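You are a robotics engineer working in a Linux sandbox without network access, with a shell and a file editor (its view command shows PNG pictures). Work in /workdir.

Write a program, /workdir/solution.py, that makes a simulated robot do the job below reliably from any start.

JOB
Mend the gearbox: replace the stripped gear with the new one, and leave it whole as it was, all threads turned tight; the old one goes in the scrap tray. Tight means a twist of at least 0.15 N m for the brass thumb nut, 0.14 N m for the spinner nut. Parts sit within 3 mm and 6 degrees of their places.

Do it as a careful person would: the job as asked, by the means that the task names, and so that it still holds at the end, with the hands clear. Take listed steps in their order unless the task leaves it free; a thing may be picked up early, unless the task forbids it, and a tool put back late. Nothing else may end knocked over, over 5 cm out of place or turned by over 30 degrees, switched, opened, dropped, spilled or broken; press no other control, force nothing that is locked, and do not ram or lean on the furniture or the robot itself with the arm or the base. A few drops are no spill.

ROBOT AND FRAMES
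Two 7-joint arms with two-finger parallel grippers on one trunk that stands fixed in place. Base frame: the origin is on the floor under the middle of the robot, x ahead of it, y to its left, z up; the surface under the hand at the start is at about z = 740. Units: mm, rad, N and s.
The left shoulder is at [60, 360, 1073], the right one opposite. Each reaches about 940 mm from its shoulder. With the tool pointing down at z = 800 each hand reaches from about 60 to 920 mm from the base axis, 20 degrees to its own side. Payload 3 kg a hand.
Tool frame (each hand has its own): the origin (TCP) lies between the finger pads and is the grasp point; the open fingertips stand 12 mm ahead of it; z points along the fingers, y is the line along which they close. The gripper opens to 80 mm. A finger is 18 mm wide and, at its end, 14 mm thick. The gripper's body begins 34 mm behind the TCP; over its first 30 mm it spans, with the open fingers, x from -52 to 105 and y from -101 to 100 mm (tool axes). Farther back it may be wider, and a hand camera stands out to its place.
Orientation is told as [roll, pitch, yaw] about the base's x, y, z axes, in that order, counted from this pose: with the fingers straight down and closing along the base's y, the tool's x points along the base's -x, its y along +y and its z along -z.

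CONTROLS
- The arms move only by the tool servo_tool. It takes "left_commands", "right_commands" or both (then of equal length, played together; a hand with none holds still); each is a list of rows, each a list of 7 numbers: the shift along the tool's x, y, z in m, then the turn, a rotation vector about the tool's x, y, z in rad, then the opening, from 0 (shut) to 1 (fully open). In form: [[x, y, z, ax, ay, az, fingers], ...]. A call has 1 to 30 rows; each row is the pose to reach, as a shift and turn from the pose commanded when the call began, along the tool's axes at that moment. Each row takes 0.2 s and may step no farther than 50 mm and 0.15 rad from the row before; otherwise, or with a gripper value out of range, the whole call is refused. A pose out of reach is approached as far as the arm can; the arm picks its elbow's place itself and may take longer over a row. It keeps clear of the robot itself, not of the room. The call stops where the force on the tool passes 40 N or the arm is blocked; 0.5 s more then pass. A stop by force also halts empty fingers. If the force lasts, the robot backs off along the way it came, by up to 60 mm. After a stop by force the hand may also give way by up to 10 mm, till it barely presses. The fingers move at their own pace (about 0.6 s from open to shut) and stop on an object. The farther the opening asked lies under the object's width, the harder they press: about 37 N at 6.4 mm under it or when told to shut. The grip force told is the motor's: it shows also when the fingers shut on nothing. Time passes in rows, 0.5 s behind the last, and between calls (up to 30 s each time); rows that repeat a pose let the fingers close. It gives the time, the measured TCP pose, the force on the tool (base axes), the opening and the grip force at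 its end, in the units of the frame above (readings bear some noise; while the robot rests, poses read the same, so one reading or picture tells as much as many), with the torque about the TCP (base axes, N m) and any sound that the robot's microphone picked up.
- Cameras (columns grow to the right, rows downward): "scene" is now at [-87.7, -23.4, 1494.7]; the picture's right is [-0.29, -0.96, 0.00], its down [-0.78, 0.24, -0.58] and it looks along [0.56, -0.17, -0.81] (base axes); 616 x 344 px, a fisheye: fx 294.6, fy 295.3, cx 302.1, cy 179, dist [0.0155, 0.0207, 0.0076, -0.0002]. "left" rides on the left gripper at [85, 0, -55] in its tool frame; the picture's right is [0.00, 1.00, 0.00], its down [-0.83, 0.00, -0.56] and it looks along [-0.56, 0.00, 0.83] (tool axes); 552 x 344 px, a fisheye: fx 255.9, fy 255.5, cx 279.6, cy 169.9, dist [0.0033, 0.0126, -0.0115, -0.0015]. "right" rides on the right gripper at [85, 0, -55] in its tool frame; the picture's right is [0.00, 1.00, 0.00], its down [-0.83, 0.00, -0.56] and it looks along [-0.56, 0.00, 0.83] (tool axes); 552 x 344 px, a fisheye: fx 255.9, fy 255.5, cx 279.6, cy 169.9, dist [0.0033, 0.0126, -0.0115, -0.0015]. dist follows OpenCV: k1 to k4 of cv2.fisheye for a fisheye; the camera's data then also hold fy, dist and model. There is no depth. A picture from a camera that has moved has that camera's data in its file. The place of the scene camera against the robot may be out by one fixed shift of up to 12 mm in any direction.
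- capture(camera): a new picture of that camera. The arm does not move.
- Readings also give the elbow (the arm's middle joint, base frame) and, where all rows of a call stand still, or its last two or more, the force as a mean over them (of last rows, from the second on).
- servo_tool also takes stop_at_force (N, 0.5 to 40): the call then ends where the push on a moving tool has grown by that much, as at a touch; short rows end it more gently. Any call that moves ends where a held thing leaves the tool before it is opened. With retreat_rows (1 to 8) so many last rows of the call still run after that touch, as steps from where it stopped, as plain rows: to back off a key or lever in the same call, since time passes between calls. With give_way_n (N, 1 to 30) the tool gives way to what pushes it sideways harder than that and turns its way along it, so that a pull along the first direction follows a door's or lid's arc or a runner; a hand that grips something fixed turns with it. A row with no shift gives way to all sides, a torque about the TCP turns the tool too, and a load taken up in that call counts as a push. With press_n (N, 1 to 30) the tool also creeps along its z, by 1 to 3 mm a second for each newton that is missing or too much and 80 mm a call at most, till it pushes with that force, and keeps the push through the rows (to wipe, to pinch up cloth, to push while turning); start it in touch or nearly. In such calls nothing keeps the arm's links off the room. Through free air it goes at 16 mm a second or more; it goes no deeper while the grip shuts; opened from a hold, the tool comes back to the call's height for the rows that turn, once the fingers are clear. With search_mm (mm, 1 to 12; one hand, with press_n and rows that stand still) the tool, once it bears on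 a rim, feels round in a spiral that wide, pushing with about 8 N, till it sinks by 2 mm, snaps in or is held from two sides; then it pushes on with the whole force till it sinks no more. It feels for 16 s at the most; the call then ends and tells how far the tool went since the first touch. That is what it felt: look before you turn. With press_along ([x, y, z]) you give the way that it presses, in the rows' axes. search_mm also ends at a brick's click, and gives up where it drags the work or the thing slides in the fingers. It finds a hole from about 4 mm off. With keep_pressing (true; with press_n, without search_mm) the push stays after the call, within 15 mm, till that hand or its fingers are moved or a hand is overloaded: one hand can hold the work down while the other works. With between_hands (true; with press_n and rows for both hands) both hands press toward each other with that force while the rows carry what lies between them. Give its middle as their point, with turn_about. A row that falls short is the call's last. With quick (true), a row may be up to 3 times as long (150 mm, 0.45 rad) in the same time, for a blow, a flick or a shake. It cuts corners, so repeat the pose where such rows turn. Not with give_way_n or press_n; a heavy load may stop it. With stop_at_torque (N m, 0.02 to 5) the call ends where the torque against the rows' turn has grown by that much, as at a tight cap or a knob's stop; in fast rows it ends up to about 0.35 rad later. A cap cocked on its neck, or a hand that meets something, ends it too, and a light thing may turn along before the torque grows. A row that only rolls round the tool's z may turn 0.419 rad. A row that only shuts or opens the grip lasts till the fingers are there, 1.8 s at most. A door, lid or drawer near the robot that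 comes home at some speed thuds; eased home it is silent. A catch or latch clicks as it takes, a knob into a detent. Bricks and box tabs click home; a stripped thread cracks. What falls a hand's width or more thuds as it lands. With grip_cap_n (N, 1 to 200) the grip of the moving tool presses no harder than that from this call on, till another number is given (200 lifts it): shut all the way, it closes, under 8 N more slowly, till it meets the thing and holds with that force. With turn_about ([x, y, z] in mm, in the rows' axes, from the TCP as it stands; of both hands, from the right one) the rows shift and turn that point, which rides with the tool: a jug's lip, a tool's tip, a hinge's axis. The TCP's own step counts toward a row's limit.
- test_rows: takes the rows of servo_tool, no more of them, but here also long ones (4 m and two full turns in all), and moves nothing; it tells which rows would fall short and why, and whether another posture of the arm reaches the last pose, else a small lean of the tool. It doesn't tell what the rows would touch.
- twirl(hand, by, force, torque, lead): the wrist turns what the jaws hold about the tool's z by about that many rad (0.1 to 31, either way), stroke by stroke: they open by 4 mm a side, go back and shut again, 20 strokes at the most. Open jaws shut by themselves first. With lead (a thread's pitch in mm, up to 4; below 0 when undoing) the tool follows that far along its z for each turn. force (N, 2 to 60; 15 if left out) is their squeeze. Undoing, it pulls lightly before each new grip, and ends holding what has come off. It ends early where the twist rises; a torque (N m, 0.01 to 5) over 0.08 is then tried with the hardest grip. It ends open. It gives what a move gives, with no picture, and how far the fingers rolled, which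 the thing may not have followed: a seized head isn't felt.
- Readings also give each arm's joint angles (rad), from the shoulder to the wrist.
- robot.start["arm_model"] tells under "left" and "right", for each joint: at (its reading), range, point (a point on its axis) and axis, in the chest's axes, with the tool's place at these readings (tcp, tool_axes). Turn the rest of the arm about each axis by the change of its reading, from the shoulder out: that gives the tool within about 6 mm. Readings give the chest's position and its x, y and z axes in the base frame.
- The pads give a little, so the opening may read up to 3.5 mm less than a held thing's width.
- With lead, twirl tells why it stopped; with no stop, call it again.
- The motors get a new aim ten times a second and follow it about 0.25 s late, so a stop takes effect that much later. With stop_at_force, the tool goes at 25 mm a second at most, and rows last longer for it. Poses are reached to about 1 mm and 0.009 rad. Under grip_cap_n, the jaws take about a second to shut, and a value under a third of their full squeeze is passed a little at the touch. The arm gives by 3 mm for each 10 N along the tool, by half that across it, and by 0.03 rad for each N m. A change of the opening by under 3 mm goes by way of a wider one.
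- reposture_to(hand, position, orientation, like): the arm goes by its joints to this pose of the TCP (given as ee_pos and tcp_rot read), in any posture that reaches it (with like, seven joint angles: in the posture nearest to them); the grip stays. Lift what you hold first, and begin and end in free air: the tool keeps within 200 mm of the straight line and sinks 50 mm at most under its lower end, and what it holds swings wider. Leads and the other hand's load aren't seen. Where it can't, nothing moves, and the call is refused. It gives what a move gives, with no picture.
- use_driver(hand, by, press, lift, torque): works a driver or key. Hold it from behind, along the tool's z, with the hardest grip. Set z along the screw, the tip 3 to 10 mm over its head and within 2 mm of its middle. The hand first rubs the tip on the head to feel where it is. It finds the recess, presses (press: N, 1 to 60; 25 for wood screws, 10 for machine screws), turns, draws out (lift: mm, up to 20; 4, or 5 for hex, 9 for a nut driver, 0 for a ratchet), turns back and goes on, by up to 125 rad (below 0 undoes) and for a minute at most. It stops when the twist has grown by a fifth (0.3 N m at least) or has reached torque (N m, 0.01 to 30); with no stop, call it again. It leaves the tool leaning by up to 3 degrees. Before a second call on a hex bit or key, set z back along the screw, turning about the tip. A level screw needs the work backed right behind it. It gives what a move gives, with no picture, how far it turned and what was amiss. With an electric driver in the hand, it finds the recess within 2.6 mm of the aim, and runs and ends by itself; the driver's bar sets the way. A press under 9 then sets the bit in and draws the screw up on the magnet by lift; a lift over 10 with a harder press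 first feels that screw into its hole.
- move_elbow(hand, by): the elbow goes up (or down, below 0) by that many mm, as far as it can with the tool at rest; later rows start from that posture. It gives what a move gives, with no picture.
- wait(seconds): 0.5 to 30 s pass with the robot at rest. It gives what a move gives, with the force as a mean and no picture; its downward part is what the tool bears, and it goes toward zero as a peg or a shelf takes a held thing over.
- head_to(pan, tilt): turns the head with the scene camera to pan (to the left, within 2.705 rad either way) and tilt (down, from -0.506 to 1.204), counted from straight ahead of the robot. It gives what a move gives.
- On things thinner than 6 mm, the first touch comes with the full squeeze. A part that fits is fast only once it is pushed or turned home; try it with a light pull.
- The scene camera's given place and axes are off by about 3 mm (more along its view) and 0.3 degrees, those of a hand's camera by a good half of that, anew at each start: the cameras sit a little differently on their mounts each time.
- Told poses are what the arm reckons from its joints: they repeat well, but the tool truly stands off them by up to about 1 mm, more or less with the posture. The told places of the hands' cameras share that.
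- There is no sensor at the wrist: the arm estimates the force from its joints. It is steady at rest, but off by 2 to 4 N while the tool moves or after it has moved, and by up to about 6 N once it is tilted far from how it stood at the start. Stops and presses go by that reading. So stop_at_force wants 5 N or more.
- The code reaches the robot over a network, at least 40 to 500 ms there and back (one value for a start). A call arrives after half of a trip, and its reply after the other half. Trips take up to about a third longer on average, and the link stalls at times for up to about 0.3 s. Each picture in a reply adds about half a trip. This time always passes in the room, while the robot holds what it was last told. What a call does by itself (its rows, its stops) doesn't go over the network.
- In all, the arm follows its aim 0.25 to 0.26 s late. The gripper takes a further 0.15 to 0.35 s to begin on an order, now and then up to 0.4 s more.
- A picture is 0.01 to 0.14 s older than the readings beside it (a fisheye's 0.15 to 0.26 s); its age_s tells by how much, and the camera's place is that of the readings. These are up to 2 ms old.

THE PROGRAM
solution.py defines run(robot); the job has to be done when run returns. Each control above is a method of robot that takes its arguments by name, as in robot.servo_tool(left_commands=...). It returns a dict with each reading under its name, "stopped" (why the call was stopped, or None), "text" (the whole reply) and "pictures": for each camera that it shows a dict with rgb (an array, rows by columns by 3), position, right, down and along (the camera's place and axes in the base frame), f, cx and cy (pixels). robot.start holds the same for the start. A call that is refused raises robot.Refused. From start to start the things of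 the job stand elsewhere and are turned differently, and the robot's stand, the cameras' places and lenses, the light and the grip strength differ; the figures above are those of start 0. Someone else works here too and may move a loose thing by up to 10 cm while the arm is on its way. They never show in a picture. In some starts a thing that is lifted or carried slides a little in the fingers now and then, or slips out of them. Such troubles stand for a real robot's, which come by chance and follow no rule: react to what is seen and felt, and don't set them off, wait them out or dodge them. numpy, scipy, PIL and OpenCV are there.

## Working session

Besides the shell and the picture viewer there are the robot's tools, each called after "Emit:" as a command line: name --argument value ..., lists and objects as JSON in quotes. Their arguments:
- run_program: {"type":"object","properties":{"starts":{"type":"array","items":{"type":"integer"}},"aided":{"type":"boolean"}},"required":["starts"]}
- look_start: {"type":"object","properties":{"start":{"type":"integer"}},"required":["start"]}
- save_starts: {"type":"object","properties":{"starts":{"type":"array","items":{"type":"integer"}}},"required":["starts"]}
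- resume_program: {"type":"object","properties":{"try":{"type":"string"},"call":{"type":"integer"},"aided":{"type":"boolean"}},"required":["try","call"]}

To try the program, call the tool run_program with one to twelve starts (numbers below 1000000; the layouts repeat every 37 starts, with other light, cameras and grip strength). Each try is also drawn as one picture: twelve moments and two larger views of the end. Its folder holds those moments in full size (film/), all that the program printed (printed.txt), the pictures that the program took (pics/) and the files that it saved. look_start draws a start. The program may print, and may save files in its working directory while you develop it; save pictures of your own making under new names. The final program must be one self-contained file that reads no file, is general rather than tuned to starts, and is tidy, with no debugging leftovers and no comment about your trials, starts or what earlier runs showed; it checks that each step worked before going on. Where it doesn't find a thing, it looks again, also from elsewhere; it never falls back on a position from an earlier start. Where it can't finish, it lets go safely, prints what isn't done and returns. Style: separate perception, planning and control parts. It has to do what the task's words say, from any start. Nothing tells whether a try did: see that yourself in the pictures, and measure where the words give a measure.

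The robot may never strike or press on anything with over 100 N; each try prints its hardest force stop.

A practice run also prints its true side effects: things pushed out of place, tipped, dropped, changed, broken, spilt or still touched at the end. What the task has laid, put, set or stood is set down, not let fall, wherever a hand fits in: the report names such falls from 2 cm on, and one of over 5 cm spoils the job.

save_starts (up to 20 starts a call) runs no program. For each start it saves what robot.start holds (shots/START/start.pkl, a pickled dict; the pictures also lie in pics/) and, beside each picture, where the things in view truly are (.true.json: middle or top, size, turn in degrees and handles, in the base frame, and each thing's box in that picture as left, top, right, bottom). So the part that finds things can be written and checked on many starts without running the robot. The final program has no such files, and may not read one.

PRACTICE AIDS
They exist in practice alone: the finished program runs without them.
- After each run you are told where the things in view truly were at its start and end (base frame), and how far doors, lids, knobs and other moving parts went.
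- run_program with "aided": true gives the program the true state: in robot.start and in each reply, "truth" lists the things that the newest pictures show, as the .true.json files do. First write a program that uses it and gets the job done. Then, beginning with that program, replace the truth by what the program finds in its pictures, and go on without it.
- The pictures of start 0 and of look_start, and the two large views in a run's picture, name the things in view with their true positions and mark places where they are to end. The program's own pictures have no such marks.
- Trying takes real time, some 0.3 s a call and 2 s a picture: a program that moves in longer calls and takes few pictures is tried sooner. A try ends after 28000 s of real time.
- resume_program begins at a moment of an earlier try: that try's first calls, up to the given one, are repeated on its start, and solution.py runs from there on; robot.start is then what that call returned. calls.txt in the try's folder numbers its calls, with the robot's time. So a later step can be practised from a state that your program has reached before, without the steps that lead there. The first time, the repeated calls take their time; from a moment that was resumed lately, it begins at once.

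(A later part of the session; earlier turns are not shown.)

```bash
        self.robot, self.name = robot, name
        shoulder = np.add(robot.start["chest position"], robot.start["arm_model"][name]["point"][0])
        self.arm = Arm(1 if name == "left" else -1, tuple(shoulder))
        self.read(robot.start)
        self.aim = Pose(self.pos, wrap(self.rot[2]))
        self.opening = min(self.width, FULL_OPENING)
        self.camera = self.load = None

    def read(self, reply):
        self.pos = np.array(reply[self.name + "_ee_pos"], float)
        self.rot = np.array(reply[self.name + "_tcp_rot"], float)
        self.width = reply[self.name + "_gripper_width"]
        self.stopped = reply["stopped"]

    def adopt_reading(self):
        self.aim = Pose(self.pos, self.aim.yaw + wrap(self.rot[2] - self.aim.yaw), self.aim.pitch)

    def look(self):
        picture = self.robot.capture(camera=self.name)["pictures"][self.name]
        self.camera = self.camera or Camera(picture, self.width)
        hiding = [self.aim.carry(box(*ranges)) for ranges in finger_boxes(self.width)]
        if self.load:
            hiding += self.load.under(self.aim).pieces
        return self.camera.view(picture, hiding)

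    def play(self, steps, **options):
        """Run one call through the steps, each a pose and an opening."""
        start, rows, turn = self.aim, [], np.zeros(3)
        for pose, opening in steps:
            nearest = Rotation.from_matrix(start.axes.T @ pose.axes).as_rotvec()
            angle = max(np.linalg.norm(nearest), 1e-9)
            turn = min((nearest * (1 + 2 * np.pi * k / angle) for k in (0, -1, 1)),
                       key=lambda option: np.linalg.norm(option - turn))
            shift = start.axes.T @ (pose.pos - start.pos) / 1000
            rows.append([float(v) for v in (*shift, *turn, opening / FULL_OPENING)])
        self.read(self.robot.servo_tool(**{self.name + "_commands": rows}, **options))
        end, self.opening = steps[-1]
        self.aim = end
        if self.stopped:
            line = end.pos - start.pos
            share = (self.pos - start.pos) @ line / max(line @ line, 1e-9)
            self.aim = start.towards(end, float(np.clip(share, 0, 1)))
        if np.linalg.norm(self.pos - self.aim.pos) > 8 or abs(wrap(self.rot[2] - self.aim.yaw)) > 0.05:
            self.stopped = self.stopped or "it fell short"
            self.adopt_reading()
        if self.load:
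            self.check_load()

    def check_load(self):
        stopped = self.stopped
        if stopped and "force" not in stopped:
            self.read(self.robot.wait(seconds=1))
            self.stopped = stopped
        if self.width < self.load.kind.width - 6 or self.width < 3:
            name, self.load = self.load.kind.name, None
            raise Slipped(f"the {name} slipped out of the fingers")

    @staticmethod
    def line(start, end, step=40.0):
        """Poses along a straight move, each within one row's reach of the one before."""
        length = np.linalg.norm(end.pos - start.pos)
        rolls_only = length < 6 and start.pitch == end.pitch == 0
        turn = abs(end.yaw - start.yaw) + abs(end.pitch - start.pitch)
        count = max(1, int(np.ceil(max(length / step, turn / (0.41 if rolls_only else 0.14)))))
        return [start.towards(end, (i + 1) / count) for i in range(count)]

    def try_move(self, pose, opening=None, step=40.0, **options):
        """Go straight to the pose; tells whether the move ran to its end."""
        opening = self.opening if opening is None else opening
        poses = self.line(self.aim, pose, step)
        for first in range(0, len(poses), MAX_ROWS):
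            self.play([(p, opening) for p in poses[first:first + MAX_ROWS]], **options)
            if self.stopped:
                return False
        return True

    def move(self, pose, opening=None, step=40.0):
        if not self.try_move(pose, opening, step):
            raise Trouble(f"the {self.name} hand was stopped: {self.stopped}")

    def rise(self, z=TRAVEL_HEIGHT, step=30.0):
        if self.aim.pos[2] < z - 1:
            self.move(self.aim.at_height(z), step=step)

    def travel(self, pose, opening=None):
        """Go to the pose over the top of all that stands on the bench."""
        goal = pose.at_height(max(pose.pos[2], TRAVEL_HEIGHT))
        if distance(self.aim.pos, pose.pos) > 1 or (self.aim.yaw, self.aim.pitch) != (pose.yaw, pose.pitch):
            self.rise()
            if self.aim.pitch or pose.pitch:
                nearer = min(self.aim.pos, goal.pos, key=lambda place: distance(place, self.arm.shoulder))
                nearer = nearer - at(self.slack(nearer) * heading(self.arm.azimuth(nearer)), 0)
                self.move(replace(self.aim, pos=nearer), opening)
                self.move(replace(goal, pos=nearer))
            self.move(goal, opening)
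        if np.linalg.norm(self.aim.pos - pose.pos) > 0.01 or opening not in (None, self.opening):
            self.move(pose, opening, step=30)

    def slack(self, place):
        """How much nearer the shoulder the hand has to be to turn freely while it is tilted."""
        return max(0.0, distance(place, self.arm.shoulder) - ARM_LENGTH)

    def feel_down(self, z, slow_from=None):
        """Sink towards the height z; tells whether something was met on the way.

        The force estimate is noisy, so a stop counts only if a second push gains nothing.
        """
        if slow_from is not None and self.aim.pos[2] > slow_from:
            self.try_move(self.aim.at_height(slow_from), step=5, stop_at_force=9)
        for _ in range(8):
            if self.try_move(self.aim.at_height(z), step=2.5, stop_at_force=6):
                if self.pos[2] < z + 1.2:
                    return False
                break
            stop = self.pos[2]
            self.move(self.aim.at_height(stop - PRESS - 0.3))
            if self.pos[2] > stop - 0.7:
                break
        self.move(self.aim.at_height(self.pos[2]))
        return True

    def spans(self, part):
        return part.width - 3.5 < self.width < part.width + 1.5

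    def grip(self, part, pose=None):
        """Shut on the part; given a pose close by, open a little and go there first."""
        self.load, steps = None, []
        if pose:
            steps = [(p, part.width + 9) for p in [self.aim, *self.line(self.aim, pose), pose]]
        self.play(steps + [(pose or self.aim, 0.0)])
        if not self.spans(part):
            self.play([(self.aim, 0.0)] * 3)
        if self.stopped or not self.spans(part):
            self.release(part)
            raise Missed(f"the fingers did not close on the {part.name}")

    def release(self, part):
        self.load = None
        self.play([(self.aim, part.width + FINGER_ROOM)])

    def twirl(self, part, torque):
        """Turn the nut on a little; tells whether the twist rose to the torque."""
        self.read(self.robot.twirl(hand=self.name, by=2, force=60, torque=torque, lead=part.pitch))
        self.adopt_reading()
        self.opening = self.width
        return "rose to the torque" in (self.stopped or "")
E
cat > dev/p_job.py <<'E'


# ----------------------------------------------------------------------------------------
# The job
# ----------------------------------------------------------------------------------------

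ATTEMPTS = 8
STRIP_ORDER = (SPINNER, PROPELLER, *NUTS, GUARD)
BUILD_ORDER = (NEW_GEAR, GUARD, *NUTS, PROPELLER, SPINNER)
NUDGES = [np.zeros(2)] + [size * heading(k * QUARTER + size) for size in (0.9, 1.8) for k in range(4)]


class Bench:
    """What is known of the bench, and the looking that keeps it up to date."""

    def __init__(self, hands):
        self.hands = hands
        self.things = {}
        self.mat = self.leaflets = BENCH.blank() > 0

    def terrain(self, without=None):
        return Terrain([thing for kind, thing in self.things.items() if kind is not without], self.leaflets)

    def use(self, arm):
        """The hand of this arm, with the other one out of its way."""
        for hand in self.hands:
            if hand.arm != arm:
                hand.travel(hand.arm.rest())
        return next(hand for hand in self.hands if hand.arm == arm)

    def survey(self):
        """Find the gearbox, the tray, the new gear and the parts board from high up."""
        views, found = [], {}
        for shift in ((0, 0), (-130, 0), (30, 130), (-60, 260)):
            for hand in self.hands:
                hand.travel(hand.arm.lookout(*shift), FULL_OPENING)
                views.append(hand.look())
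            for kind in (TRAY, GUARD, NEW_GEAR, BOARD):
                guess = Thing(kind, np.array([700, 0, GUARD.seat if kind is GUARD else TABLE], float))
                likeness, thing = max((view.find(guess, 750, found.values()) for view in views),
                                      key=lambda match: match[0]) if kind not in found else (0, None)
                if likeness > GOOD_LIKENESS:
                    found[kind] = thing
            if len(found) == 4:
                break
        for kind in (TRAY, GUARD, NEW_GEAR):
            if kind not in found:
                raise Trouble(f"the {kind.name} is nowhere to be seen")
        guard = found.pop(GUARD)
        self.things = {**found, STAND: Thing(STAND, at(guard.pos, TABLE), guard.yaw)}
        self.mat = find_mat(views)
        self.leaflets = find_leaflets(views, self.mat, self.things.values())

    def measure_gearbox(self, hand):
        """Place the gearbox by its guard, seen slantwise from where the propeller does not hide it."""
        stand = self.things[STAND]
        facing = wrap(stand.yaw + QUARTER, np.pi)
        for back, height in ((115, 950), (90, 935), (140, 990)):
            hand.travel(Pose(at(stand.pos[:2] - back * heading(facing), height), facing), FULL_OPENING)
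            likeness, guard = hand.look().find(Thing(GUARD, at(stand.pos, GUARD.seat), stand.yaw), 25)
            if likeness > GOOD_LIKENESS:
                self.things[STAND] = Thing(STAND, at(guard.pos, TABLE), facing + wrap(guard.yaw - facing - QUARTER, np.pi) + QUARTER)
                return
        raise Trouble("the gearbox cannot be made out from close by")

    def spot(self, view, kind, reach):
        """Look for the thing in the view and note its place; tells whether it was there."""
        last = self.things[kind]
        others = [thing for other, thing in self.things.items() if other is not kind
                  and (other.width or other is STAND or (other, kind) == (TRAY, GUARD))]
        likeness, thing = view.find(last, reach, others)
        if likeness < GOOD_LIKENESS:
            return False
        if kind.width:
            if distance(thing.pos, last.pos) > 8:
                for support in {BOARD, TRAY} & self.things.keys():
                    self.spot(view, support, 130)
            settled = self.terrain(without=kind).settled(thing)
            if settled.pos[2] != thing.pos[2]:
                likeness, thing = view.find(settled, 30, others)
        self.things[kind] = view.centred_on_holes(thing) if kind.holes else thing
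        return True

    def locate(self, hand, kind, yaw=None):
        """Find the thing where it was last known or around there."""
        last = self.things[kind]
        yaw = hand.arm.easy_yaw(last) if yaw is None else yaw
        for pose, reach in viewpoints(hand.arm, last, yaw, self.terrain(without=kind)):
            hand.travel(pose, None if hand.load else FULL_OPENING)
            if self.spot(hand.look(), kind, reach):
                return self.things[kind]
        raise Trouble(f"the {kind.name} is nowhere to be seen")

    def free_place(self, hand, holds):
        """A place on the mat for what the hand holds, checked by a look from above."""
        part, terrain = hand.load.kind, self.terrain()
        for _ in range(4):
            thing = plan_free_place(part, holds, hand.pos, self.mat, terrain)
            hand.travel(plan_look(hand.arm, Pose(at(thing.pos, TRAVEL_HEIGHT), hand.arm.easy_yaw(thing)), terrain))
            view = hand.look()
            self.mat = self.mat & (find_mat([view]) | ~view.on_bench(view.seen))
            if BENCH.read(free_room(self.mat, terrain), thing.pos[None])[0] > part.radius + 6:
                return thing
        raise Trouble(f"there is no free place for the {part.name}")


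class Gearbox:
    """Where the parts sit in the gearbox, and how a hand gets them off and on."""

    def __init__(self, hand, stand):
        self.hand, self.yaw, self.shaft = hand, stand.yaw, stand.pos[:2]
        self.studs = {}
        self.mounted = {*STRIP_ORDER, OLD_GEAR}

    def seat(self, part):
        """The pose that grips the part where it sits."""
        yaw, xy = self.yaw, self.shaft
        if part in NUTS:
            xy = self.studs.get(part, xy + STUD_OFFSET * heading(yaw + np.pi * NUTS.index(part)))
        elif part is GUARD and len(self.studs) == 2:
            span = self.studs[NUTS[0]] - self.studs[NUTS[1]]
            yaw, xy = np.arctan2(span[1], span[0]), np.mean([xy, *self.studs.values()], axis=0)
        thing = Thing(part, at(xy, part.seat), yaw)
        return grip_pose(thing, self.hand.arm.easy_yaw(thing))

    def stroke(self, part, xy):
        """The yaws between which the wrist works a nut, and how far the nut travels meanwhile."""
        low, high = self.hand.arm.yaw_range(xy, outward=3.0)
        return low, high, part.pitch * (high - low) / (2 * np.pi)

    def close_on(self, part, pose):
        hand = self.hand
        hand.travel(pose.at_height(max(pose.pos[2], part.seat + part.height) + 28), part.width + FINGER_ROOM)
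        if hand.feel_down(pose.pos[2], slow_from=pose.pos[2] + 3) and hand.pos[2] > pose.pos[2] + 3:
            raise Missed(f"something is in the way of the {part.name}")
        hand.grip(part)

    def detach(self, part):
        """Take the part off; it ends in the fingers, clear of the shaft."""
        hand, pose = self.hand, self.seat(part)
        if part.pitch:
            self.unscrew(part, pose)
        else:
            self.close_on(part, pose)
            hand.load = Load(part, hand.pos[2] - part.seat)
            hand.move(hand.aim.over(hand.pos).at_height(SHAFT_TOP + hand.load.rise + 6), step=6)
        self.mounted.discard(part)

    def unscrew(self, part, pose):
        """Undo the nut stroke by stroke, until it follows a light pull."""
        hand, z = self.hand, pose.pos[2]
        low, high, lead = self.stroke(part, pose.pos)
        self.close_on(part, replace(pose, yaw=low + QUARTER))
        hand.grip(part, Pose(at(hand.pos, z), low))
        hand.move(hand.aim.over(hand.pos))
        centres = []
        for _ in range(int(part.thread / lead) + 10):
            centres.append(hand.pos[:2])
            start = hand.pos[2]
            end = Pose(at(np.mean(centres[-4:], axis=0), start + lead), high)
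            hand.play([(p, 0.0) for p in [*hand.line(hand.aim, end), end.shifted(3 * UP)]])
            if hand.pos[2] > start + lead + 1.8:
                break
            centres.append(hand.pos[:2])
            z += hand.pos[2] - start
            hand.grip(part, Pose(at(end.pos, z), low))
        else:
            hand.release(part)
            raise Trouble(f"the {part.name} does not come off")
        if len(centres) > 6 and part is SPINNER:
            self.shaft = np.mean(centres, axis=0)
        elif len(centres) > 6:
            self.studs[part] = np.mean(centres, axis=0)
        hand.load = Load(part, part.grip - 1)
        hand.rise(z + 20, step=8)

    def attach(self, part):
        """Put the part in the fingers onto its place and see that it is home."""
        pose = self.seat(part).at_height(part.seat + self.hand.load.rise)
        if part.pitch:
            self.start_thread(part, pose)
            self.screw_home(part)
        else:
            self.slide_on(part, pose)
            self.press_home(part)

    def slide_on(self, part, pose):
        """Lower the part over the shaft, jiggling it wherever it catches."""
        hand, home = self.hand, pose.pos[2]
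        entry = SHAFT_TOP + hand.load.rise
        hand.travel(pose.at_height(entry + 10))
        jiggles = 0
        for attempt, nudge in enumerate(NUDGES[1:] + NUDGES):
            hand.feel_down(home - 4)
            height = hand.pos[2] - home
            jiggles += height < 11
            if height < 1.5 or jiggles > 4:
                hand.release(part)
                self.mounted.add(part)
                return
            if height < 11:
                turn = (0.07 if part.round else 0.012) * (-1) ** attempt * (1 + attempt // 2 % 2)
                pressed = hand.aim.shifted(-2.5 * UP)
                hand.play([(p, 0.0) for p in (pressed, pressed.turned(turn / 2), pressed.turned(turn),
                                              pressed.turned(turn), pressed.turned(turn * part.round))])
                hand.move(hand.aim.at_height(hand.pos[2] + 1))
            else:
                hand.move(hand.aim.shifted(2 * UP))
                hand.move(hand.aim.over(pose.pos[:2] + nudge))
        hand.move(hand.aim.over(pose.pos).at_height(entry + 10), step=6)
        raise Misfit(f"the {part.name} does not go over the shaft")

    def press_home(self, part):
        """Press lightly on the part's top, which also tells how high it sits."""
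        hand = self.hand
        touch = part.seat + part.height + FINGERTIP
        hand.move(hand.aim.at_height(touch + 14), step=15)
        hand.move(hand.aim, opening=10)
        if not hand.feel_down(touch - 5) or abs(hand.pos[2] - touch) > 2.5:
            raise Misfit(f"the {part.name} does not sit on its seat")

    def start_thread(self, part, pose):
        """Set the nut on its thread and turn it until it withstands a light pull."""
        hand, mouth = self.hand, pose.pos[2] + part.thread
        low, high, lead = self.stroke(part, pose.pos)
        hand.travel(replace(pose, yaw=high).at_height(mouth + 20))
        for nudge in NUDGES[:5]:
            hand.move(Pose(at(pose.pos[:2] + nudge, hand.aim.pos[2]), high))
            hand.feel_down(mouth - 4)
            hand.move(hand.aim.shifted(-PRESS * UP))
            hand.move(replace(hand.aim, yaw=low).shifted(-lead * UP))
            turned = hand.pos[2]
            hand.move(hand.aim.at_height(turned + 3))
            if hand.pos[2] < turned + 1.5:
                self.mounted.add(part)
                return
        hand.rise(mouth + 20, step=8)
        raise Misfit(f"the {part.name} does not take the thread")

    def screw_home(self, part):
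        """Turn until the pads slip on the nut, then have the wrist confirm the twist."""
        hand, seat = self.hand, self.seat(part)
        low, high, lead = self.stroke(part, seat.pos)
        left, stalls = part.thread - lead, 0
        for _ in range(int(part.thread / lead) + 8):
            hand.grip(part, replace(seat, yaw=high).shifted(max(left, 0) * UP))
            start = hand.pos[2]
            # Aimed a little high, the hand sinks only while the thread draws it down.
            hand.move(replace(seat, yaw=low).at_height(start + 0.6))
            stalls = stalls + 1 if hand.pos[2] > start else 0
            left -= 0 if stalls else lead
            if stalls >= 2:
                hand.grip(part, replace(seat, yaw=(low + high) / 2).shifted(max(left, 0) * UP))
                if hand.twirl(part, part.torque + 0.03):
                    break
        else:
            hand.release(part)
            raise Trouble(f"the {part.name} does not get tight")
        hand.release(part)
        if left > part.thread / 2:
            raise Misfit(f"the {part.name} jams on its thread")


class Job:
    """The steps of the repair. Each can be begun anew from wherever its part has got to."""

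    def __init__(self, robot):
        self.hands = [Hand(robot, "left"), Hand(robot, "right")]
        self.bench = Bench(self.hands)
        self.worker = self.gearbox = None
        self.steps = ([(f"take off the {part.name}", self.strip, part) for part in STRIP_ORDER]
                      + [("put the stripped gear in the scrap tray", self.scrap, OLD_GEAR)]
                      + [(f"fit the {part.name}", self.fit, part) for part in BUILD_ORDER]
                      + [("see that the stripped gear is still in the scrap tray", self.scrap, OLD_GEAR)])

    def mend(self):
        self.bench.survey()
        stand = self.bench.things[STAND]
        self.hands.sort(key=lambda hand: distance(hand.arm.shoulder, stand.pos))
        self.worker = self.bench.use(self.hands[0].arm)
        self.bench.measure_gearbox(self.worker)
        self.gearbox = Gearbox(self.worker, self.bench.things[STAND])
        while self.steps:
            self.persist(*self.steps[0][1:])
            self.steps.pop(0)

    def persist(self, step, part):
        """Run the step until it has worked."""
        for _ in range(ATTEMPTS):
            try:
                for hand in self.hands:
                    if hand.load:
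                        self.put_away(hand)
                return step(part)
            except (Slipped, Missed, Misfit) as trouble:
                print(f"{trouble}; trying again")
                self.note_mishap(part, trouble)
        raise Trouble(f"the {part.name} gave trouble {ATTEMPTS} times")

    def note_mishap(self, part, trouble):
        """A part that was let go over its seat is sought there first, else on the bench below."""
        hand = min(self.hands, key=lambda hand: hand.pos[2])
        was_mounted = part in self.gearbox.mounted
        if isinstance(trouble, Slipped) and distance(hand.pos, self.gearbox.seat(part).pos) < 10:
            self.gearbox.mounted.add(part)
        elif isinstance(trouble, Slipped) or (isinstance(trouble, Missed) and was_mounted):
            self.gearbox.mounted.discard(part)
            self.bench.things[part] = Thing(part, at(hand.pos, TABLE), hand.aim.yaw)

    def strip(self, part):
        if part in self.gearbox.mounted:
            self.bench.use(self.worker.arm)
            self.gearbox.detach(part)
            self.put_away(self.worker)
        else:
            self.bench.locate(self.nearest_hand(part), part)

    def fit(self, part):
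        self.take(part, [Hold(self.worker.arm, centred=part.round)])
        self.gearbox.attach(part)

    def scrap(self, part):
        bench = self.bench
        if part not in self.gearbox.mounted and self.is_scrapped(part):
            return
        terrain = bench.terrain(without=part)
        wanted = [hold for hold in self.holds() if plan_tray_place(hold, bench.things[TRAY], terrain)]
        if not wanted:
            raise Trouble("neither hand reaches into the scrap tray")
        hold = self.take(part, wanted)
        hand = bench.use(hold.arm)
        gear = plan_tray_place(hold, bench.locate(hand, TRAY), bench.terrain())
        if not gear:
            raise Misfit("the scrap tray has been moved out of this hand's reach")
        self.set_down(hand, hold, gear)
        if not self.is_scrapped(part):
            raise Misfit("the stripped gear stands outside the scrap tray")

    def is_scrapped(self, part):
        hand = self.nearest_hand(part)
        gear = self.bench.locate(hand, part)
        return in_tray(gear, self.bench.locate(hand, TRAY))

    def holds(self):
        return [Hold(hand.arm, pitch) for pitch in TILTS for hand in self.hands]

    def nearest_hand(self, part):
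        """The hand to look for the part with: the working one, unless the part is beyond it."""
        place = self.bench.things[part].pos
        if distance(place, self.worker.arm.shoulder) < ARM_LENGTH + 100:
            return self.bench.use(self.worker.arm)
        return self.bench.use(min((hand.arm for hand in self.hands), key=lambda arm: distance(place, arm.shoulder)))

    def take(self, part, wanted):
        """Get the part into one of the wanted holds, if need be by way of a place on the mat."""
        for _ in range(3):
            if part in self.gearbox.mounted:
                hold, hand = Hold(self.worker.arm, centred=part.round), self.bench.use(self.worker.arm)
                self.gearbox.detach(part)
            else:
                thing = self.bench.locate(self.nearest_hand(part), part)
                terrain = self.bench.terrain(without=part)
                hold = next((hold for hold in wanted + self.holds() if plan_grip(hold, thing, terrain)), None)
                if hold is None:
                    raise Trouble(f"neither hand can get at the {part.name}")
                hand = self.bench.use(hold.arm)
                self.pick_up(hand, hold, thing, terrain)
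            for other in wanted:
                if hold.serves_as(other):
                    return other
            hold = replace(hold, centred=False)
            self.set_down(hand, hold, self.bench.free_place(hand, [hold, wanted[0]]))
        raise Trouble(f"the {part.name} cannot be got into the hand that needs it")

    def pick_up(self, hand, hold, thing, terrain):
        part, pose = thing.kind, plan_grip(hold, thing, terrain)
        opening = part.width + FINGER_ROOM
        if not hold.pitch:
            closer = pose.shifted(at((20 - part.offset) * heading(pose.yaw), 100))
            hand.travel(plan_look(hand.arm, closer, terrain), FULL_OPENING)
            if not self.bench.spot(hand.look(), part, 130) or distance(self.bench.things[part].pos, thing.pos) > 8:
                raise Missed(f"the {part.name} has been moved")
            thing = self.bench.things[part]
            pose = plan_grip(hold, thing, terrain) or pose
        above = pose.at_height(max(pose.pos[2], thing.pos[2] + part.height + FINGERTIP) + 22)
        if not hold.pitch and abs(hand.aim.yaw - pose.yaw) < 0.2 and distance(hand.pos, pose.pos) < 30:
            hand.move(hand.aim.over(pose.pos), opening)
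            hand.move(above, step=30)
        else:
            hand.travel(above, opening)
        if hand.feel_down(pose.pos[2], slow_from=pose.pos[2] + 3):
            if hand.pos[2] > pose.pos[2] + 3:
                raise Missed(f"something is in the way of the {part.name}")
            hand.move(hand.aim.shifted(0.8 * UP))
        hand.grip(part)
        if hold.centred:
            hand.grip(part, hand.aim.turned(hold.sweep))
        hand.load = Load(part, hand.pos[2] - thing.pos[2])
        del self.bench.things[part]
        hand.rise(hand.aim.pos[2] + 25, step=12)

    def set_down(self, hand, hold, thing):
        """Lower what the hand holds until it rests, and let go."""
        part, pose = thing.kind, plan_grip(hold, thing, self.bench.terrain())
        if pose is None:
            raise Misfit(f"the hand has no room to set the {part.name} down")
        rest = thing.pos[2] + hand.load.rise
        hand.travel(pose.at_height(rest + 45))
        if not hand.feel_down(rest - 20, slow_from=rest + 12) or hand.pos[2] > rest + 11:
            raise Misfit(f"the {part.name} does not come to rest as it should")
        hand.release(part)
        self.bench.things[part] = thing
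        hand.rise(rest + 45, step=20)

    def put_away(self, hand):
        """Lay what the hand holds on the parts board, or else on the mat."""
        bench, part, hold = self.bench, hand.load.kind, Hold(hand.arm, hand.aim.pitch)
        if part in BOARD_SLOTS and BOARD in bench.things:
            slot = plan_slot(part, bench.things[BOARD], bench.terrain())
            above = grip_pose(slot, hand.arm.easy_yaw(slot)).at_height(TRAVEL_HEIGHT)
            hand.travel(plan_look(hand.arm, above, bench.terrain()))
            if not bench.spot(hand.look(), BOARD, 130):
                bench.locate(hand, BOARD)
            terrain = bench.terrain()
            slot = plan_slot(part, bench.things[BOARD], terrain)
            if slot.pos[2] < TABLE + 20 and plan_grip(hold, slot, terrain):
                return self.set_down(hand, hold, slot)
        self.set_down(hand, hold, bench.free_place(hand, [hold]))

    def withdraw(self):
        """Set down whatever is still held and take the hands away."""
        for hand in self.hands:
            try:
                if hand.load:
                    self.put_away(hand)
            except Trouble as trouble:
                print(trouble)
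                if hand.load and hand.feel_down(TABLE):
                    hand.release(hand.load.kind)
            if not hand.load and hand.opening == 0:
                hand.play([(hand.aim, min(hand.width + FINGER_ROOM, FULL_OPENING))])
            hand.travel(hand.arm.rest())


def run(robot):
    job = Job(robot)
    for stage in (job.mend, job.withdraw):
        try:
            stage()
        except (Trouble, robot.Refused) as trouble:
            print(f"Stopped: {trouble}.")
    if job.steps:
        print("Not done: " + "; ".join(name for name, _, _ in job.steps) + ".")
    else:
        print("The gearbox is mended and the stripped gear is in the scrap tray.")
E
sed -i 's/^FULL_OPENING = 80.0/FULL_OPENING = 80.0\nFINGERTIP = 12.0/' dev/p_head.py
```

```text
(no output)
```

```bash
cd /workdir; ls -la . dev; wc -l dev/p_*.py; cat dev/p_head.py dev/p_perc.py
```

```text
.:
total 56
drwxr-xr-x  9 agent agent  4096 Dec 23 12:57 .
drwxr-xr-x 22 root  root   4096 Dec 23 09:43 ..
drwxr-xr-x  2 agent agent  4096 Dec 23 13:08 dev
drwxr-xr-x  2 agent agent  4096 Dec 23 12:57 dev_old
drwxr-xr-x  2 agent agent  4096 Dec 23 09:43 pics
drwxr-xr-x 19 agent agent  4096 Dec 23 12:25 runs
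drwxr-xr-x 29 agent agent  4096 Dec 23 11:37 shots
-rw-r--r--  1 agent agent 18229 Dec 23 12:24 solution.py
drwxr-xr-x  3 agent agent  4096 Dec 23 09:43 start0
drwxr-xr-x  2 agent agent  4096 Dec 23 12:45 v

dev:
total 136
drwxr-xr-x 2 agent agent  4096 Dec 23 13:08 .
drwxr-xr-x 9 agent agent  4096 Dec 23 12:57 ..
-rw-r--r-- 1 agent agent  3388 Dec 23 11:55 base.py
-rw-r--r-- 1 agent agent  1920 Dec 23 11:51 cam.py
-rw-r--r-- 1 agent agent   976 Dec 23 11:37 e1.py
-rw-r--r-- 1 agent agent   784 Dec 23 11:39 e2.py
-rw-r--r-- 1 agent agent   350 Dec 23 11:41 e3.py
-rw-r--r-- 1 agent agent   865 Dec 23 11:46 e4.py
-rw-r--r-- 1 agent agent  1034 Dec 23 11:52 e5.py
-rw-r--r-- 1 agent agent  1456 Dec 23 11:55 e6.py
-rw-r--r-- 1 agent agent  1070 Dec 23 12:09 e7.py
-rw-r--r-- 1 agent agent  1609 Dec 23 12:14 e8.py
-rw-r--r-- 1 agent agent  7890 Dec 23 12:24 j1.py
-rw-r--r-- 1 agent agent   806 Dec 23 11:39 mont.py
-rw-r--r-- 1 agent agent  7526 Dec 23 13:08 p_ctrl.py
-rw-r--r-- 1 agent agent  2792 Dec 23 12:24 p_dbg.py
-rw-r--r-- 1 agent agent  7306 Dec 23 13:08 p_head.py
-rw-r--r-- 1 agent agent 21827 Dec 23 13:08 p_job.py
-rw-r--r-- 1 agent agent 11891 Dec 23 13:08 p_perc.py
-rw-r--r-- 1 agent agent  7667 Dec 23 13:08 p_plan.py
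-rw-r--r-- 1 agent agent   669 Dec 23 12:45 short.py
-rw-r--r-- 1 agent agent  1291 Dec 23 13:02 tp.py
-rw-r--r-- 1 agent agent   373 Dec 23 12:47 truth.py
  160 dev/p_ctrl.py
   46 dev/p_dbg.py
  205 dev/p_head.py
  455 dev/p_job.py
  251 dev/p_perc.py
  175 dev/p_plan.py
 1292 total
"""Mend the gearbox: strip it down, swap the gear and build it up again.

The model describes the parts and the hand, perception finds things in the hand cameras'
pictures, planning picks hands, postures and resting places, control moves the hands, and
the job ties the steps together. Lengths are in mm, angles in rad, places in the base frame.
"""
from dataclasses import dataclass, replace
from functools import lru_cache
from itertools import product

import cv2
import numpy as np
from scipy.ndimage import gaussian_filter, map_coordinates, maximum_filter
from scipy.optimize import minimize
from scipy.spatial.transform import Rotation

# ----------------------------------------------------------------------------------------
# Model
# ----------------------------------------------------------------------------------------

TABLE = 740.0
UP = np.array([0.0, 0.0, 1.0])
QUARTER = np.pi / 2
TOOL_DOWN = np.diag([-1.0, 1.0, -1.0])
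FULL_OPENING = 80.0
FINGERTIP = 12.0


class Trouble(Exception):
    """A step has failed."""


class Slipped(Trouble):
    """The part has left the fingers."""


class Missed(Trouble):
    """The fingers did not get hold of the part."""


class Misfit(Trouble):
    """The part did not go onto its place."""


def heading(angle):
    return np.array([np.cos(angle), np.sin(angle)])


def wrap(angle, period=2 * np.pi):
    return (angle + period / 2) % period - period / 2


def at(xy, z):
    return np.array([xy[0], xy[1], z], float)


def distance(a, b):
    """Distance across the table."""
    return float(np.hypot(a[0] - b[0], a[1] - b[1]))


def spun(points, yaw):
    return Rotation.from_euler("z", yaw).apply(points)


def box(xs, ys, zs):
    return np.array(list(product(xs, ys, zs)), float)


def prism(outline, zs):
    return np.array([(x, y, z) for x, y in outline for z in zs], float)


def drum(radius, zs, centre=(0, 0)):
    return prism(centre + radius * heading(np.arange(32) * np.pi / 16).T, zs)


def plate(length, width, corner, zs):
    centres = product((corner - length / 2, length / 2 - corner), (corner - width / 2, width / 2 - corner))
    return np.vstack([drum(corner, zs, centre) for centre in centres])


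@dataclass(frozen=True, eq=False)
class Kind:
    """A kind of thing. Its own frame lies mid-underside, with x along its length."""
    name: str
    colour: str
    pieces: tuple           # convex solids, each a set of points
    level: float            # the height at which its outline shows best
    round: bool = False
    holes: tuple = ()       # in its top: place along x, radius
    width: float = 0.0      # between the pads
    grip: float = 0.0       # height of the TCP over its underside
    offset: float = 0.0     # how far along the tool's x its middle is held
    seat: float = 0.0       # height of its underside in the gearbox
    pitch: float = 0.0
    thread: float = 0.0     # length of thread engaged when it is home
    torque: float = 0.0

    @property
    def height(self):
        return max(piece[:, 2].max() for piece in self.pieces)

    @property
    def radius(self):
        return max(np.hypot(piece[:, 0], piece[:, 1]).max() for piece in self.pieces)


BLADE = prism([(8, 3), (40, 15), (75, 12), (95, 6), (100, 0), (95, -5), (75, -7), (40, -7), (8, -3)], (4, 6))

NEW_GEAR = Kind("new gear", "grey", (drum(29, (0, 8)), drum(8, (8, 46))), level=6, round=True,
                width=16, grip=38, seat=808)
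OLD_GEAR = replace(NEW_GEAR, name="stripped gear", colour="tan")
GUARD = Kind("guard", "red", (plate(136, 36, 8, (0, 8)),), level=4, holes=((-56, 3), (0, 8.8), (56, 3)),
             width=36, grip=10.5, offset=38, seat=822)
NUT = Kind("thumb nut", "brass", (drum(11.5, (5, 14)), drum(6, (0, 5))), level=9.5, round=True,
           width=23, grip=15, seat=830, pitch=0.8, thread=5.2, torque=0.15)
NUTS = (replace(NUT, name="first thumb nut"), replace(NUT, name="second thumb nut"))
PROPELLER = Kind("propeller", "grey", (drum(9, (0, 10)), BLADE, spun(BLADE, np.pi)), level=5,
                 holes=((0, 3.3),), width=18, grip=13, seat=854)
SPINNER = Kind("spinner nut", "grey", (np.vstack([drum(13, (15,)), drum(9.5, (23,)), drum(3, (32,))]),),
               level=20, round=True, width=27, grip=14, seat=864, pitch=1.0, thread=6.4, torque=0.14)
TRAY = Kind("scrap tray", "red", (plate(150, 120, 12, (0, 4)),
                                  *(box((-68, 68), (s * 56, s * 60), (0, 28)) for s in (1, -1)),
                                  *(box((s * 71, s * 75), (-53, 53), (0, 28)) for s in (1, -1))), level=20)
BOARD = Kind("parts board", "tan", (box((-125, 125), (-85, 85), (0, 9)), drum(6, (0, 24), (95, 0)),
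                                    *(box((-5, 35), (s * 32, s * 40), (0, 17)) for s in (1, -1))), level=6)
STAND = Kind("gearbox", "blue", (box((-78, 78), (-58, 58), (0, 10)), box((-70, 70), (-34, 34), (0, 78)),
                                 box((-70, 70), (-18, 18), (0, 104)), drum(9, (0, 136))), level=5)

STUD_OFFSET = 56.0
SHAFT_TOP = 876.0
LEAFLET_SLOPE = 2.0
LEAFLET_HEIGHT = 270.0


@dataclass(frozen=True, eq=False)
class Thing:
    """Something of a known kind, standing upright at a place."""
    kind: Kind
    pos: np.ndarray
    yaw: float = 0.0

    @property
    def pieces(self):
        return [self.pos + spun(piece, self.yaw) for piece in self.kind.pieces]

    def point(self, along, across=0.0, up=0.0):
        return self.pos + spun([along, across, up], self.yaw)


@dataclass(frozen=True, eq=False)
class Pose:
    """A tool pose: pitched about the closing line, then turned by yaw (not wrapped)."""
    pos: np.ndarray
    yaw: float = 0.0
    pitch: float = 0.0

    @property
    def axes(self):
        return Rotation.from_euler("yz", [self.pitch, self.yaw]).as_matrix() @ TOOL_DOWN

    def carry(self, points):
        """Points of the tool frame, told in the base frame."""
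        return self.pos + points @ self.axes.T

    def shifted(self, by):
        return replace(self, pos=self.pos + by)

    def turned(self, by):
        return replace(self, yaw=self.yaw + by)

    def at_height(self, z):
        return replace(self, pos=at(self.pos, z))

    def over(self, xy):
        return replace(self, pos=at(xy, self.pos[2]))

    def towards(self, other, share):
        return Pose(self.pos + share * (other.pos - self.pos),
                    self.yaw + share * (other.yaw - self.yaw),
                    self.pitch + share * (other.pitch - self.pitch))


@dataclass(frozen=True)
class Load:
    """A part in the fingers, with the height of the TCP over its underside."""
    kind: Kind
    rise: float

    def under(self, pose):
        """The part as it hangs from a hand that holds it upright."""
        return Thing(self.kind, pose.pos - at(self.kind.offset * heading(pose.yaw), self.rise), pose.yaw)


def finger_boxes(opening):
    """The fingers as ranges of x, y and z in the tool frame."""
    half = opening / 2
    return [((-10, 10), (s * half, s * (half + thickness)), zs) for s in (1, -1)
            for thickness, zs in ((15, (-5, 12)), (22, (-16, -5)), (29, (-34, -16)))]


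BODY_BOXES = [((-22, 22), (-102, 102), (-44, -32)), ((-33, 33), (-102, 102), (-110, -42)),
              ((-56, 0), (-40, 40), (-110, -38)), ((62, 107), (-25, 25), (-110, -36)),
              ((-55, 62), (-55, 55), (-220, -70))]


# ----------------------------------------------------------------------------------------
# Perception
# ----------------------------------------------------------------------------------------

CAMERA_PLACE = np.array([85.0, 0.0, -55.0])
CAMERA_AXES = np.array([[0, 1, 0], [-0.8271, 0, -0.5621], [-0.5621, 0, 0.8271]])
IMAGE_CIRCLE = 275.0
PALM_ROW = 120.0

# log(red / green) and log(blue / green), counted from the colour of the mat
COLOURS = {"mat": (0.0, 0.0), "blue": (-0.02, 0.2), "grey": (0.22, -0.08), "tan": (0.47, -0.47),
           "brass": (0.55, -1.1), "red": (1.05, -0.18)}
GOOD_LIKENESS = 0.58


def project(picture, rays):
    """Fisheye pixels of rays given in the camera's axes."""
    off_axis = np.maximum(np.hypot(rays[..., 0], rays[..., 1]), 1e-9)
    angle = np.arctan2(off_axis, rays[..., 2])
    bent = angle * np.polyval([*picture["dist"][::-1], 1], np.minimum(angle, 1.3) ** 2)
    return (rays[..., :2] * (bent / off_axis)[..., None] * [picture["f"], picture["fy"]]
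            + [picture["cx"], picture["cy"]])


def log_colours(picture, blur):
    return np.log(gaussian_filter(picture["rgb"].astype(np.float32), (blur, blur, 0)) + 4)


def chroma(picture):
    logs = log_colours(picture, 0.9)
    return logs[..., [0, 2]] - logs[..., [1]]


def mat_colour(picture):
    """The commonest greenish colour, which serves as the camera's white balance."""
    colours = chroma(picture)[picture["rgb"].max(axis=2) > 50]
    colours = colours[colours[:, 0] <= np.percentile(colours[:, 0], 25)]
    return np.median(colours, axis=0)


def mount_error(picture, opening):
    """How far the camera sits off its told place (tool axes), from the outline of the pads."""
    inner, outer = opening / 2, opening / 2 + 9.5
    edges = [((9, outer, -2.3), (9, outer, 7.7), (0, 1, 0)),
             ((9, inner + 2.5, 9.7), (9, outer - 1.5, 9.7), (0, 0, 1)),
             ((7, outer, -4.3), (-8.3, outer, -4.3), (0, 1, 0)),
             ((-10.3, inner + 2, -4.3), (-10.3, outer - 2, -4.3), (-1, 0, 0))]
    points, outward = [], []
    for (start, end, out), mirror in product(edges, ((1, 1, 1), (1, -1, 1))):
        line = np.linspace(start, end, 8) * mirror - CAMERA_PLACE
        first, last, beside = project(picture, np.array(
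            [line[0], line[-1], line[0] + 0.1 * np.multiply(out, mirror)]) @ CAMERA_AXES.T)
        normal = (last - first)[::-1] * (1, -1) / np.linalg.norm(last - first)
        points.extend(line)
        outward.extend([normal * np.sign(normal @ (beside - first))] * len(line))
    points, outward = np.array(points), np.array(outward)
    grey = gaussian_filter(picture["rgb"].mean(axis=2), 0.7)

    def contrast(errors, gap):
        pixels = project(picture, (points - errors[..., None, :]) @ CAMERA_AXES.T)
        return [map_coordinates(grey, np.moveaxis(pixels + side * gap * outward, -1, 0)[::-1], order=1)
                for side in (1, -1)]

    grid = np.array(list(product(np.arange(-6, 6.1, 0.75), repeat=3)))
    bright, dark = np.sqrt(contrast(grid, 2.0))
    rough = grid[np.clip(bright - dark, -2, 2).mean(axis=1).argmax()]
    weights = 1 / np.maximum(np.subtract(*contrast(rough, 3.0)), 25)
    return minimize(lambda error: -np.subtract(*contrast(error, 1.0)) @ weights, rough, method="Nelder-Mead",
                    options={"initial_simplex": rough + np.vstack([np.zeros(3), 0.5 * np.eye(3)]),
                             "xatol": 0.02}).x


class Grid:
    """A square raster on the table, with rows along y and columns along x."""

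    def __init__(self, centre, half, cell):
        self.cell, self.size = cell, 2 * int(np.ceil(half / cell)) + 1
        self.corner = np.array(centre[:2], float) - cell * (self.size // 2)

    def points(self, z):
        xs, ys = np.meshgrid(*(self.corner[:, None] + self.cell * np.arange(self.size)))
        return np.stack([xs, ys, np.full_like(xs, z)], axis=-1)

    def cells(self, points):
        return (points[..., :2] - self.corner) / self.cell

    def blank(self):
        return np.zeros((self.size, self.size), np.uint8)

    def read(self, raster, points):
        column, row = np.clip(np.round(self.cells(points)).astype(int), 0, self.size - 1).T
        return raster[row, column]


BENCH = Grid((600, 0), 750, 3.0)


def fill_hull(mask, points):
    cv2.fillConvexPoly(mask, cv2.convexHull(np.round(points * 16).astype(np.int32)), 1, shift=4)
    return mask


def hull_of(mask):
    blank = np.zeros(mask.shape, np.uint8)
    return fill_hull(blank, np.argwhere(mask)[:, ::-1]) if mask.any() else blank


def patches(mask):
    """The connected parts of a mask of the bench that are larger than a hand."""
    count, labels, stats, _ = cv2.connectedComponentsWithStats(mask.astype(np.uint8))
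    return [labels == i for i in range(1, count) if stats[i, cv2.CC_STAT_AREA] * BENCH.cell ** 2 > 120 ** 2]


def pieces_of(things):
    return [piece for thing in things for piece in thing.pieces]


def disc(radius):
    return cv2.getStructuringElement(cv2.MORPH_ELLIPSE, (2 * int(round(radius)) + 1,) * 2)


class View:
    """A picture of a hand camera, sorted into colours; what the hand hides counts as unseen."""

    def __init__(self, picture, error, mat, hiding):
        self.picture = picture
        self.axes = np.array([picture["right"], picture["down"], picture["along"]])
        self.eye = picture["position"] + self.axes.T @ CAMERA_AXES @ error
        gaps = chroma(picture)[:, :, None] - mat - np.array(list(COLOURS.values()))
        self.colours = np.square(gaps).sum(axis=-1).argmin(axis=-1)
        rows, columns = np.indices(self.colours.shape) - np.reshape([picture["cy"], picture["cx"]], (2, 1, 1))
        self.seen = (np.hypot(rows, columns) < IMAGE_CIRCLE) & (rows < PALM_ROW) & ~self.covered_by(hiding)

    def pixels(self, points):
        return project(self.picture, (points - self.eye) @ self.axes.T)

    def covered_by(self, pieces):
        mask = np.zeros(self.colours.shape, np.uint8)
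        for piece in pieces:
            fill_hull(mask, self.pixels(piece))
        return cv2.dilate(mask, disc(5)) > 0

    def showing(self, colour):
        return self.seen & (self.colours == list(COLOURS).index(colour))

    def flatten(self, image, grid, z):
        """The image laid onto the level plane at height z."""
        pixels = self.pixels(grid.points(z)).astype(np.float32)
        return cv2.remap(image.astype(np.float32), pixels[..., 0], pixels[..., 1], cv2.INTER_LINEAR)

    def pixel_size(self, thing):
        return float(np.linalg.norm(thing.pos - self.eye) / self.picture["f"])

    def outline(self, thing, cell, border, in_perspective=True):
        """The thing's outline on its level, and the grid that it is drawn on."""
        z = thing.pos[2] + thing.kind.level
        pieces = thing.pieces
        if in_perspective:
            pieces = [self.eye + (piece - self.eye) * (z - self.eye[2]) / (piece[:, 2:] - self.eye[2])
                      for piece in pieces]
        grid = Grid(thing.pos, np.abs(np.vstack(pieces) - thing.pos)[:, :2].max() + border, cell)
        shape = grid.blank()
        for piece in pieces:
            fill_hull(shape, grid.cells(piece))
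        return shape, grid

    def fit(self, evidence, guess, reach, turns, cell, softness, in_perspective=True):
        """The place and turn within reach at which the outline suits the evidence best."""
        grid = Grid(guess.pos, reach + 1.5 * guess.kind.radius + 6 * softness, cell)
        flat = self.flatten(evidence, grid, guess.pos[2] + guess.kind.level)
        flat = np.subtract(*(cv2.GaussianBlur(flat, (0, 0), k * softness / cell) for k in (1, 2.5)))
        places = grid.points(guess.pos[2])
        within = np.linalg.norm(places - guess.pos, axis=-1) <= reach
        fits = []
        for turn in (0,) if guess.kind.round else np.radians(turns):
            shape, _ = self.outline(replace(guess, yaw=guess.yaw + turn), cell, cell, in_perspective)
            scores = cv2.filter2D(flat, -1, shape / shape.sum())[within]
            fits.append((scores.max(), Thing(guess.kind, places[within][scores.argmax()], guess.yaw + turn)))
        return max(fits, key=lambda option: option[0])[1]

    def likeness(self, evidence, thing):
        """1 if the thing's colour fills its outline and is absent around it, 0 if nothing differs."""
        pixel = self.pixel_size(thing)
        shape, grid = self.outline(thing, pixel, 10 * pixel)
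        flat = self.flatten(evidence, grid, thing.pos[2] + thing.kind.level)
        around = cv2.dilate(shape, disc(8)) > cv2.dilate(shape, disc(3))
        inside, outside = (part.mean() / max(np.abs(part).mean(), 0.6)
                           for part in (flat[cv2.erode(shape, disc(1)) > 0], flat[around]))
        return float(inside - outside) / 2

    def find(self, guess, reach, ignoring=()):
        """The best match for the guess's kind at its height within reach, and its likeness."""
        open_view = self.seen & ~self.covered_by(pieces_of(ignoring))
        evidence = np.where(self.showing(guess.kind.colour), 1, -1) * open_view
        cell = float(np.clip(guess.kind.radius / 15, 1, 4))
        thing = self.fit(evidence, guess, reach, range(-90, 90, 6), cell, 2 * cell + 2, False)
        pixel = self.pixel_size(thing)
        thing = self.fit(evidence, thing, 8 + 6 * pixel, range(-8, 9, 2), pixel, 2.5 * pixel)
        thing = self.fit(evidence, thing, 3 * pixel, np.arange(-1.5, 1.6, 0.5), pixel / 2, 2.5 * pixel)
        return self.likeness(evidence, thing), thing

    def centred_on_holes(self, thing):
        """The thing moved so that the holes in its top lie on the dark spots seen there."""
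        grid = Grid(thing.pos, max(abs(along) + radius for along, radius in thing.kind.holes) + 10, 0.2)
        places = grid.points(thing.pos[2])
        pattern = np.zeros(places.shape[:2], np.float32)
        for along, radius in thing.kind.holes:
            beyond = np.linalg.norm(places - thing.point(along), axis=-1) - radius
            hole, rim = (-2.5 < beyond) & (beyond < 0), (0 < beyond) & (beyond < 2.5)
            pattern += (rim / rim.sum() - hole / hole.sum()) / len(thing.kind.holes)
        light = self.flatten(log_colours(self.picture, 0.6)[..., 0], grid, thing.pos[2] + thing.kind.height)
        near = np.linalg.norm(places - thing.pos, axis=-1) < 6
        scores = cv2.filter2D(light, -1, pattern)[near]
        return replace(thing, pos=places[near][scores.argmax()]) if scores.max() > 0.2 else thing

    def on_bench(self, mask):
        return self.flatten(mask, BENCH, TABLE) > 0.5

    def paper(self, ignoring):
        """Where on the bench something bright and colourless is seen."""
        green = self.picture["rgb"][..., 1]
        bright = green > np.median(green[self.showing("mat")])
        return self.on_bench(self.showing("grey") & bright & ~self.covered_by(pieces_of(ignoring)))


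class Camera:
    """A hand camera, calibrated on a picture of the bench that it took with open fingers."""

    def __init__(self, picture, opening):
        self.error, self.mat = mount_error(picture, opening), mat_colour(picture)

    def view(self, picture, hiding):
        return View(picture, self.error, self.mat, hiding)


def find_mat(views):
    """Where the bench is bare, small stains aside."""
    mat = np.any([view.on_bench(view.showing("mat")) for view in views], axis=0)
    mat = max(patches(mat), key=np.sum, default=mat).astype(np.uint8)
    return cv2.morphologyEx(mat, cv2.MORPH_CLOSE, disc(4)) > 0


def find_leaflets(views, mat, ignoring):
    """Where large sheets of paper stand on the bench."""
    table, sheets = cv2.erode(hull_of(mat), disc(5)), BENCH.blank()
    paper = np.any([view.paper(ignoring) for view in views], axis=0) & ~mat
    for patch in patches(cv2.morphologyEx(table * paper, cv2.MORPH_OPEN, disc(2))):
        sheets |= hull_of(patch)
    return sheets > 0
```

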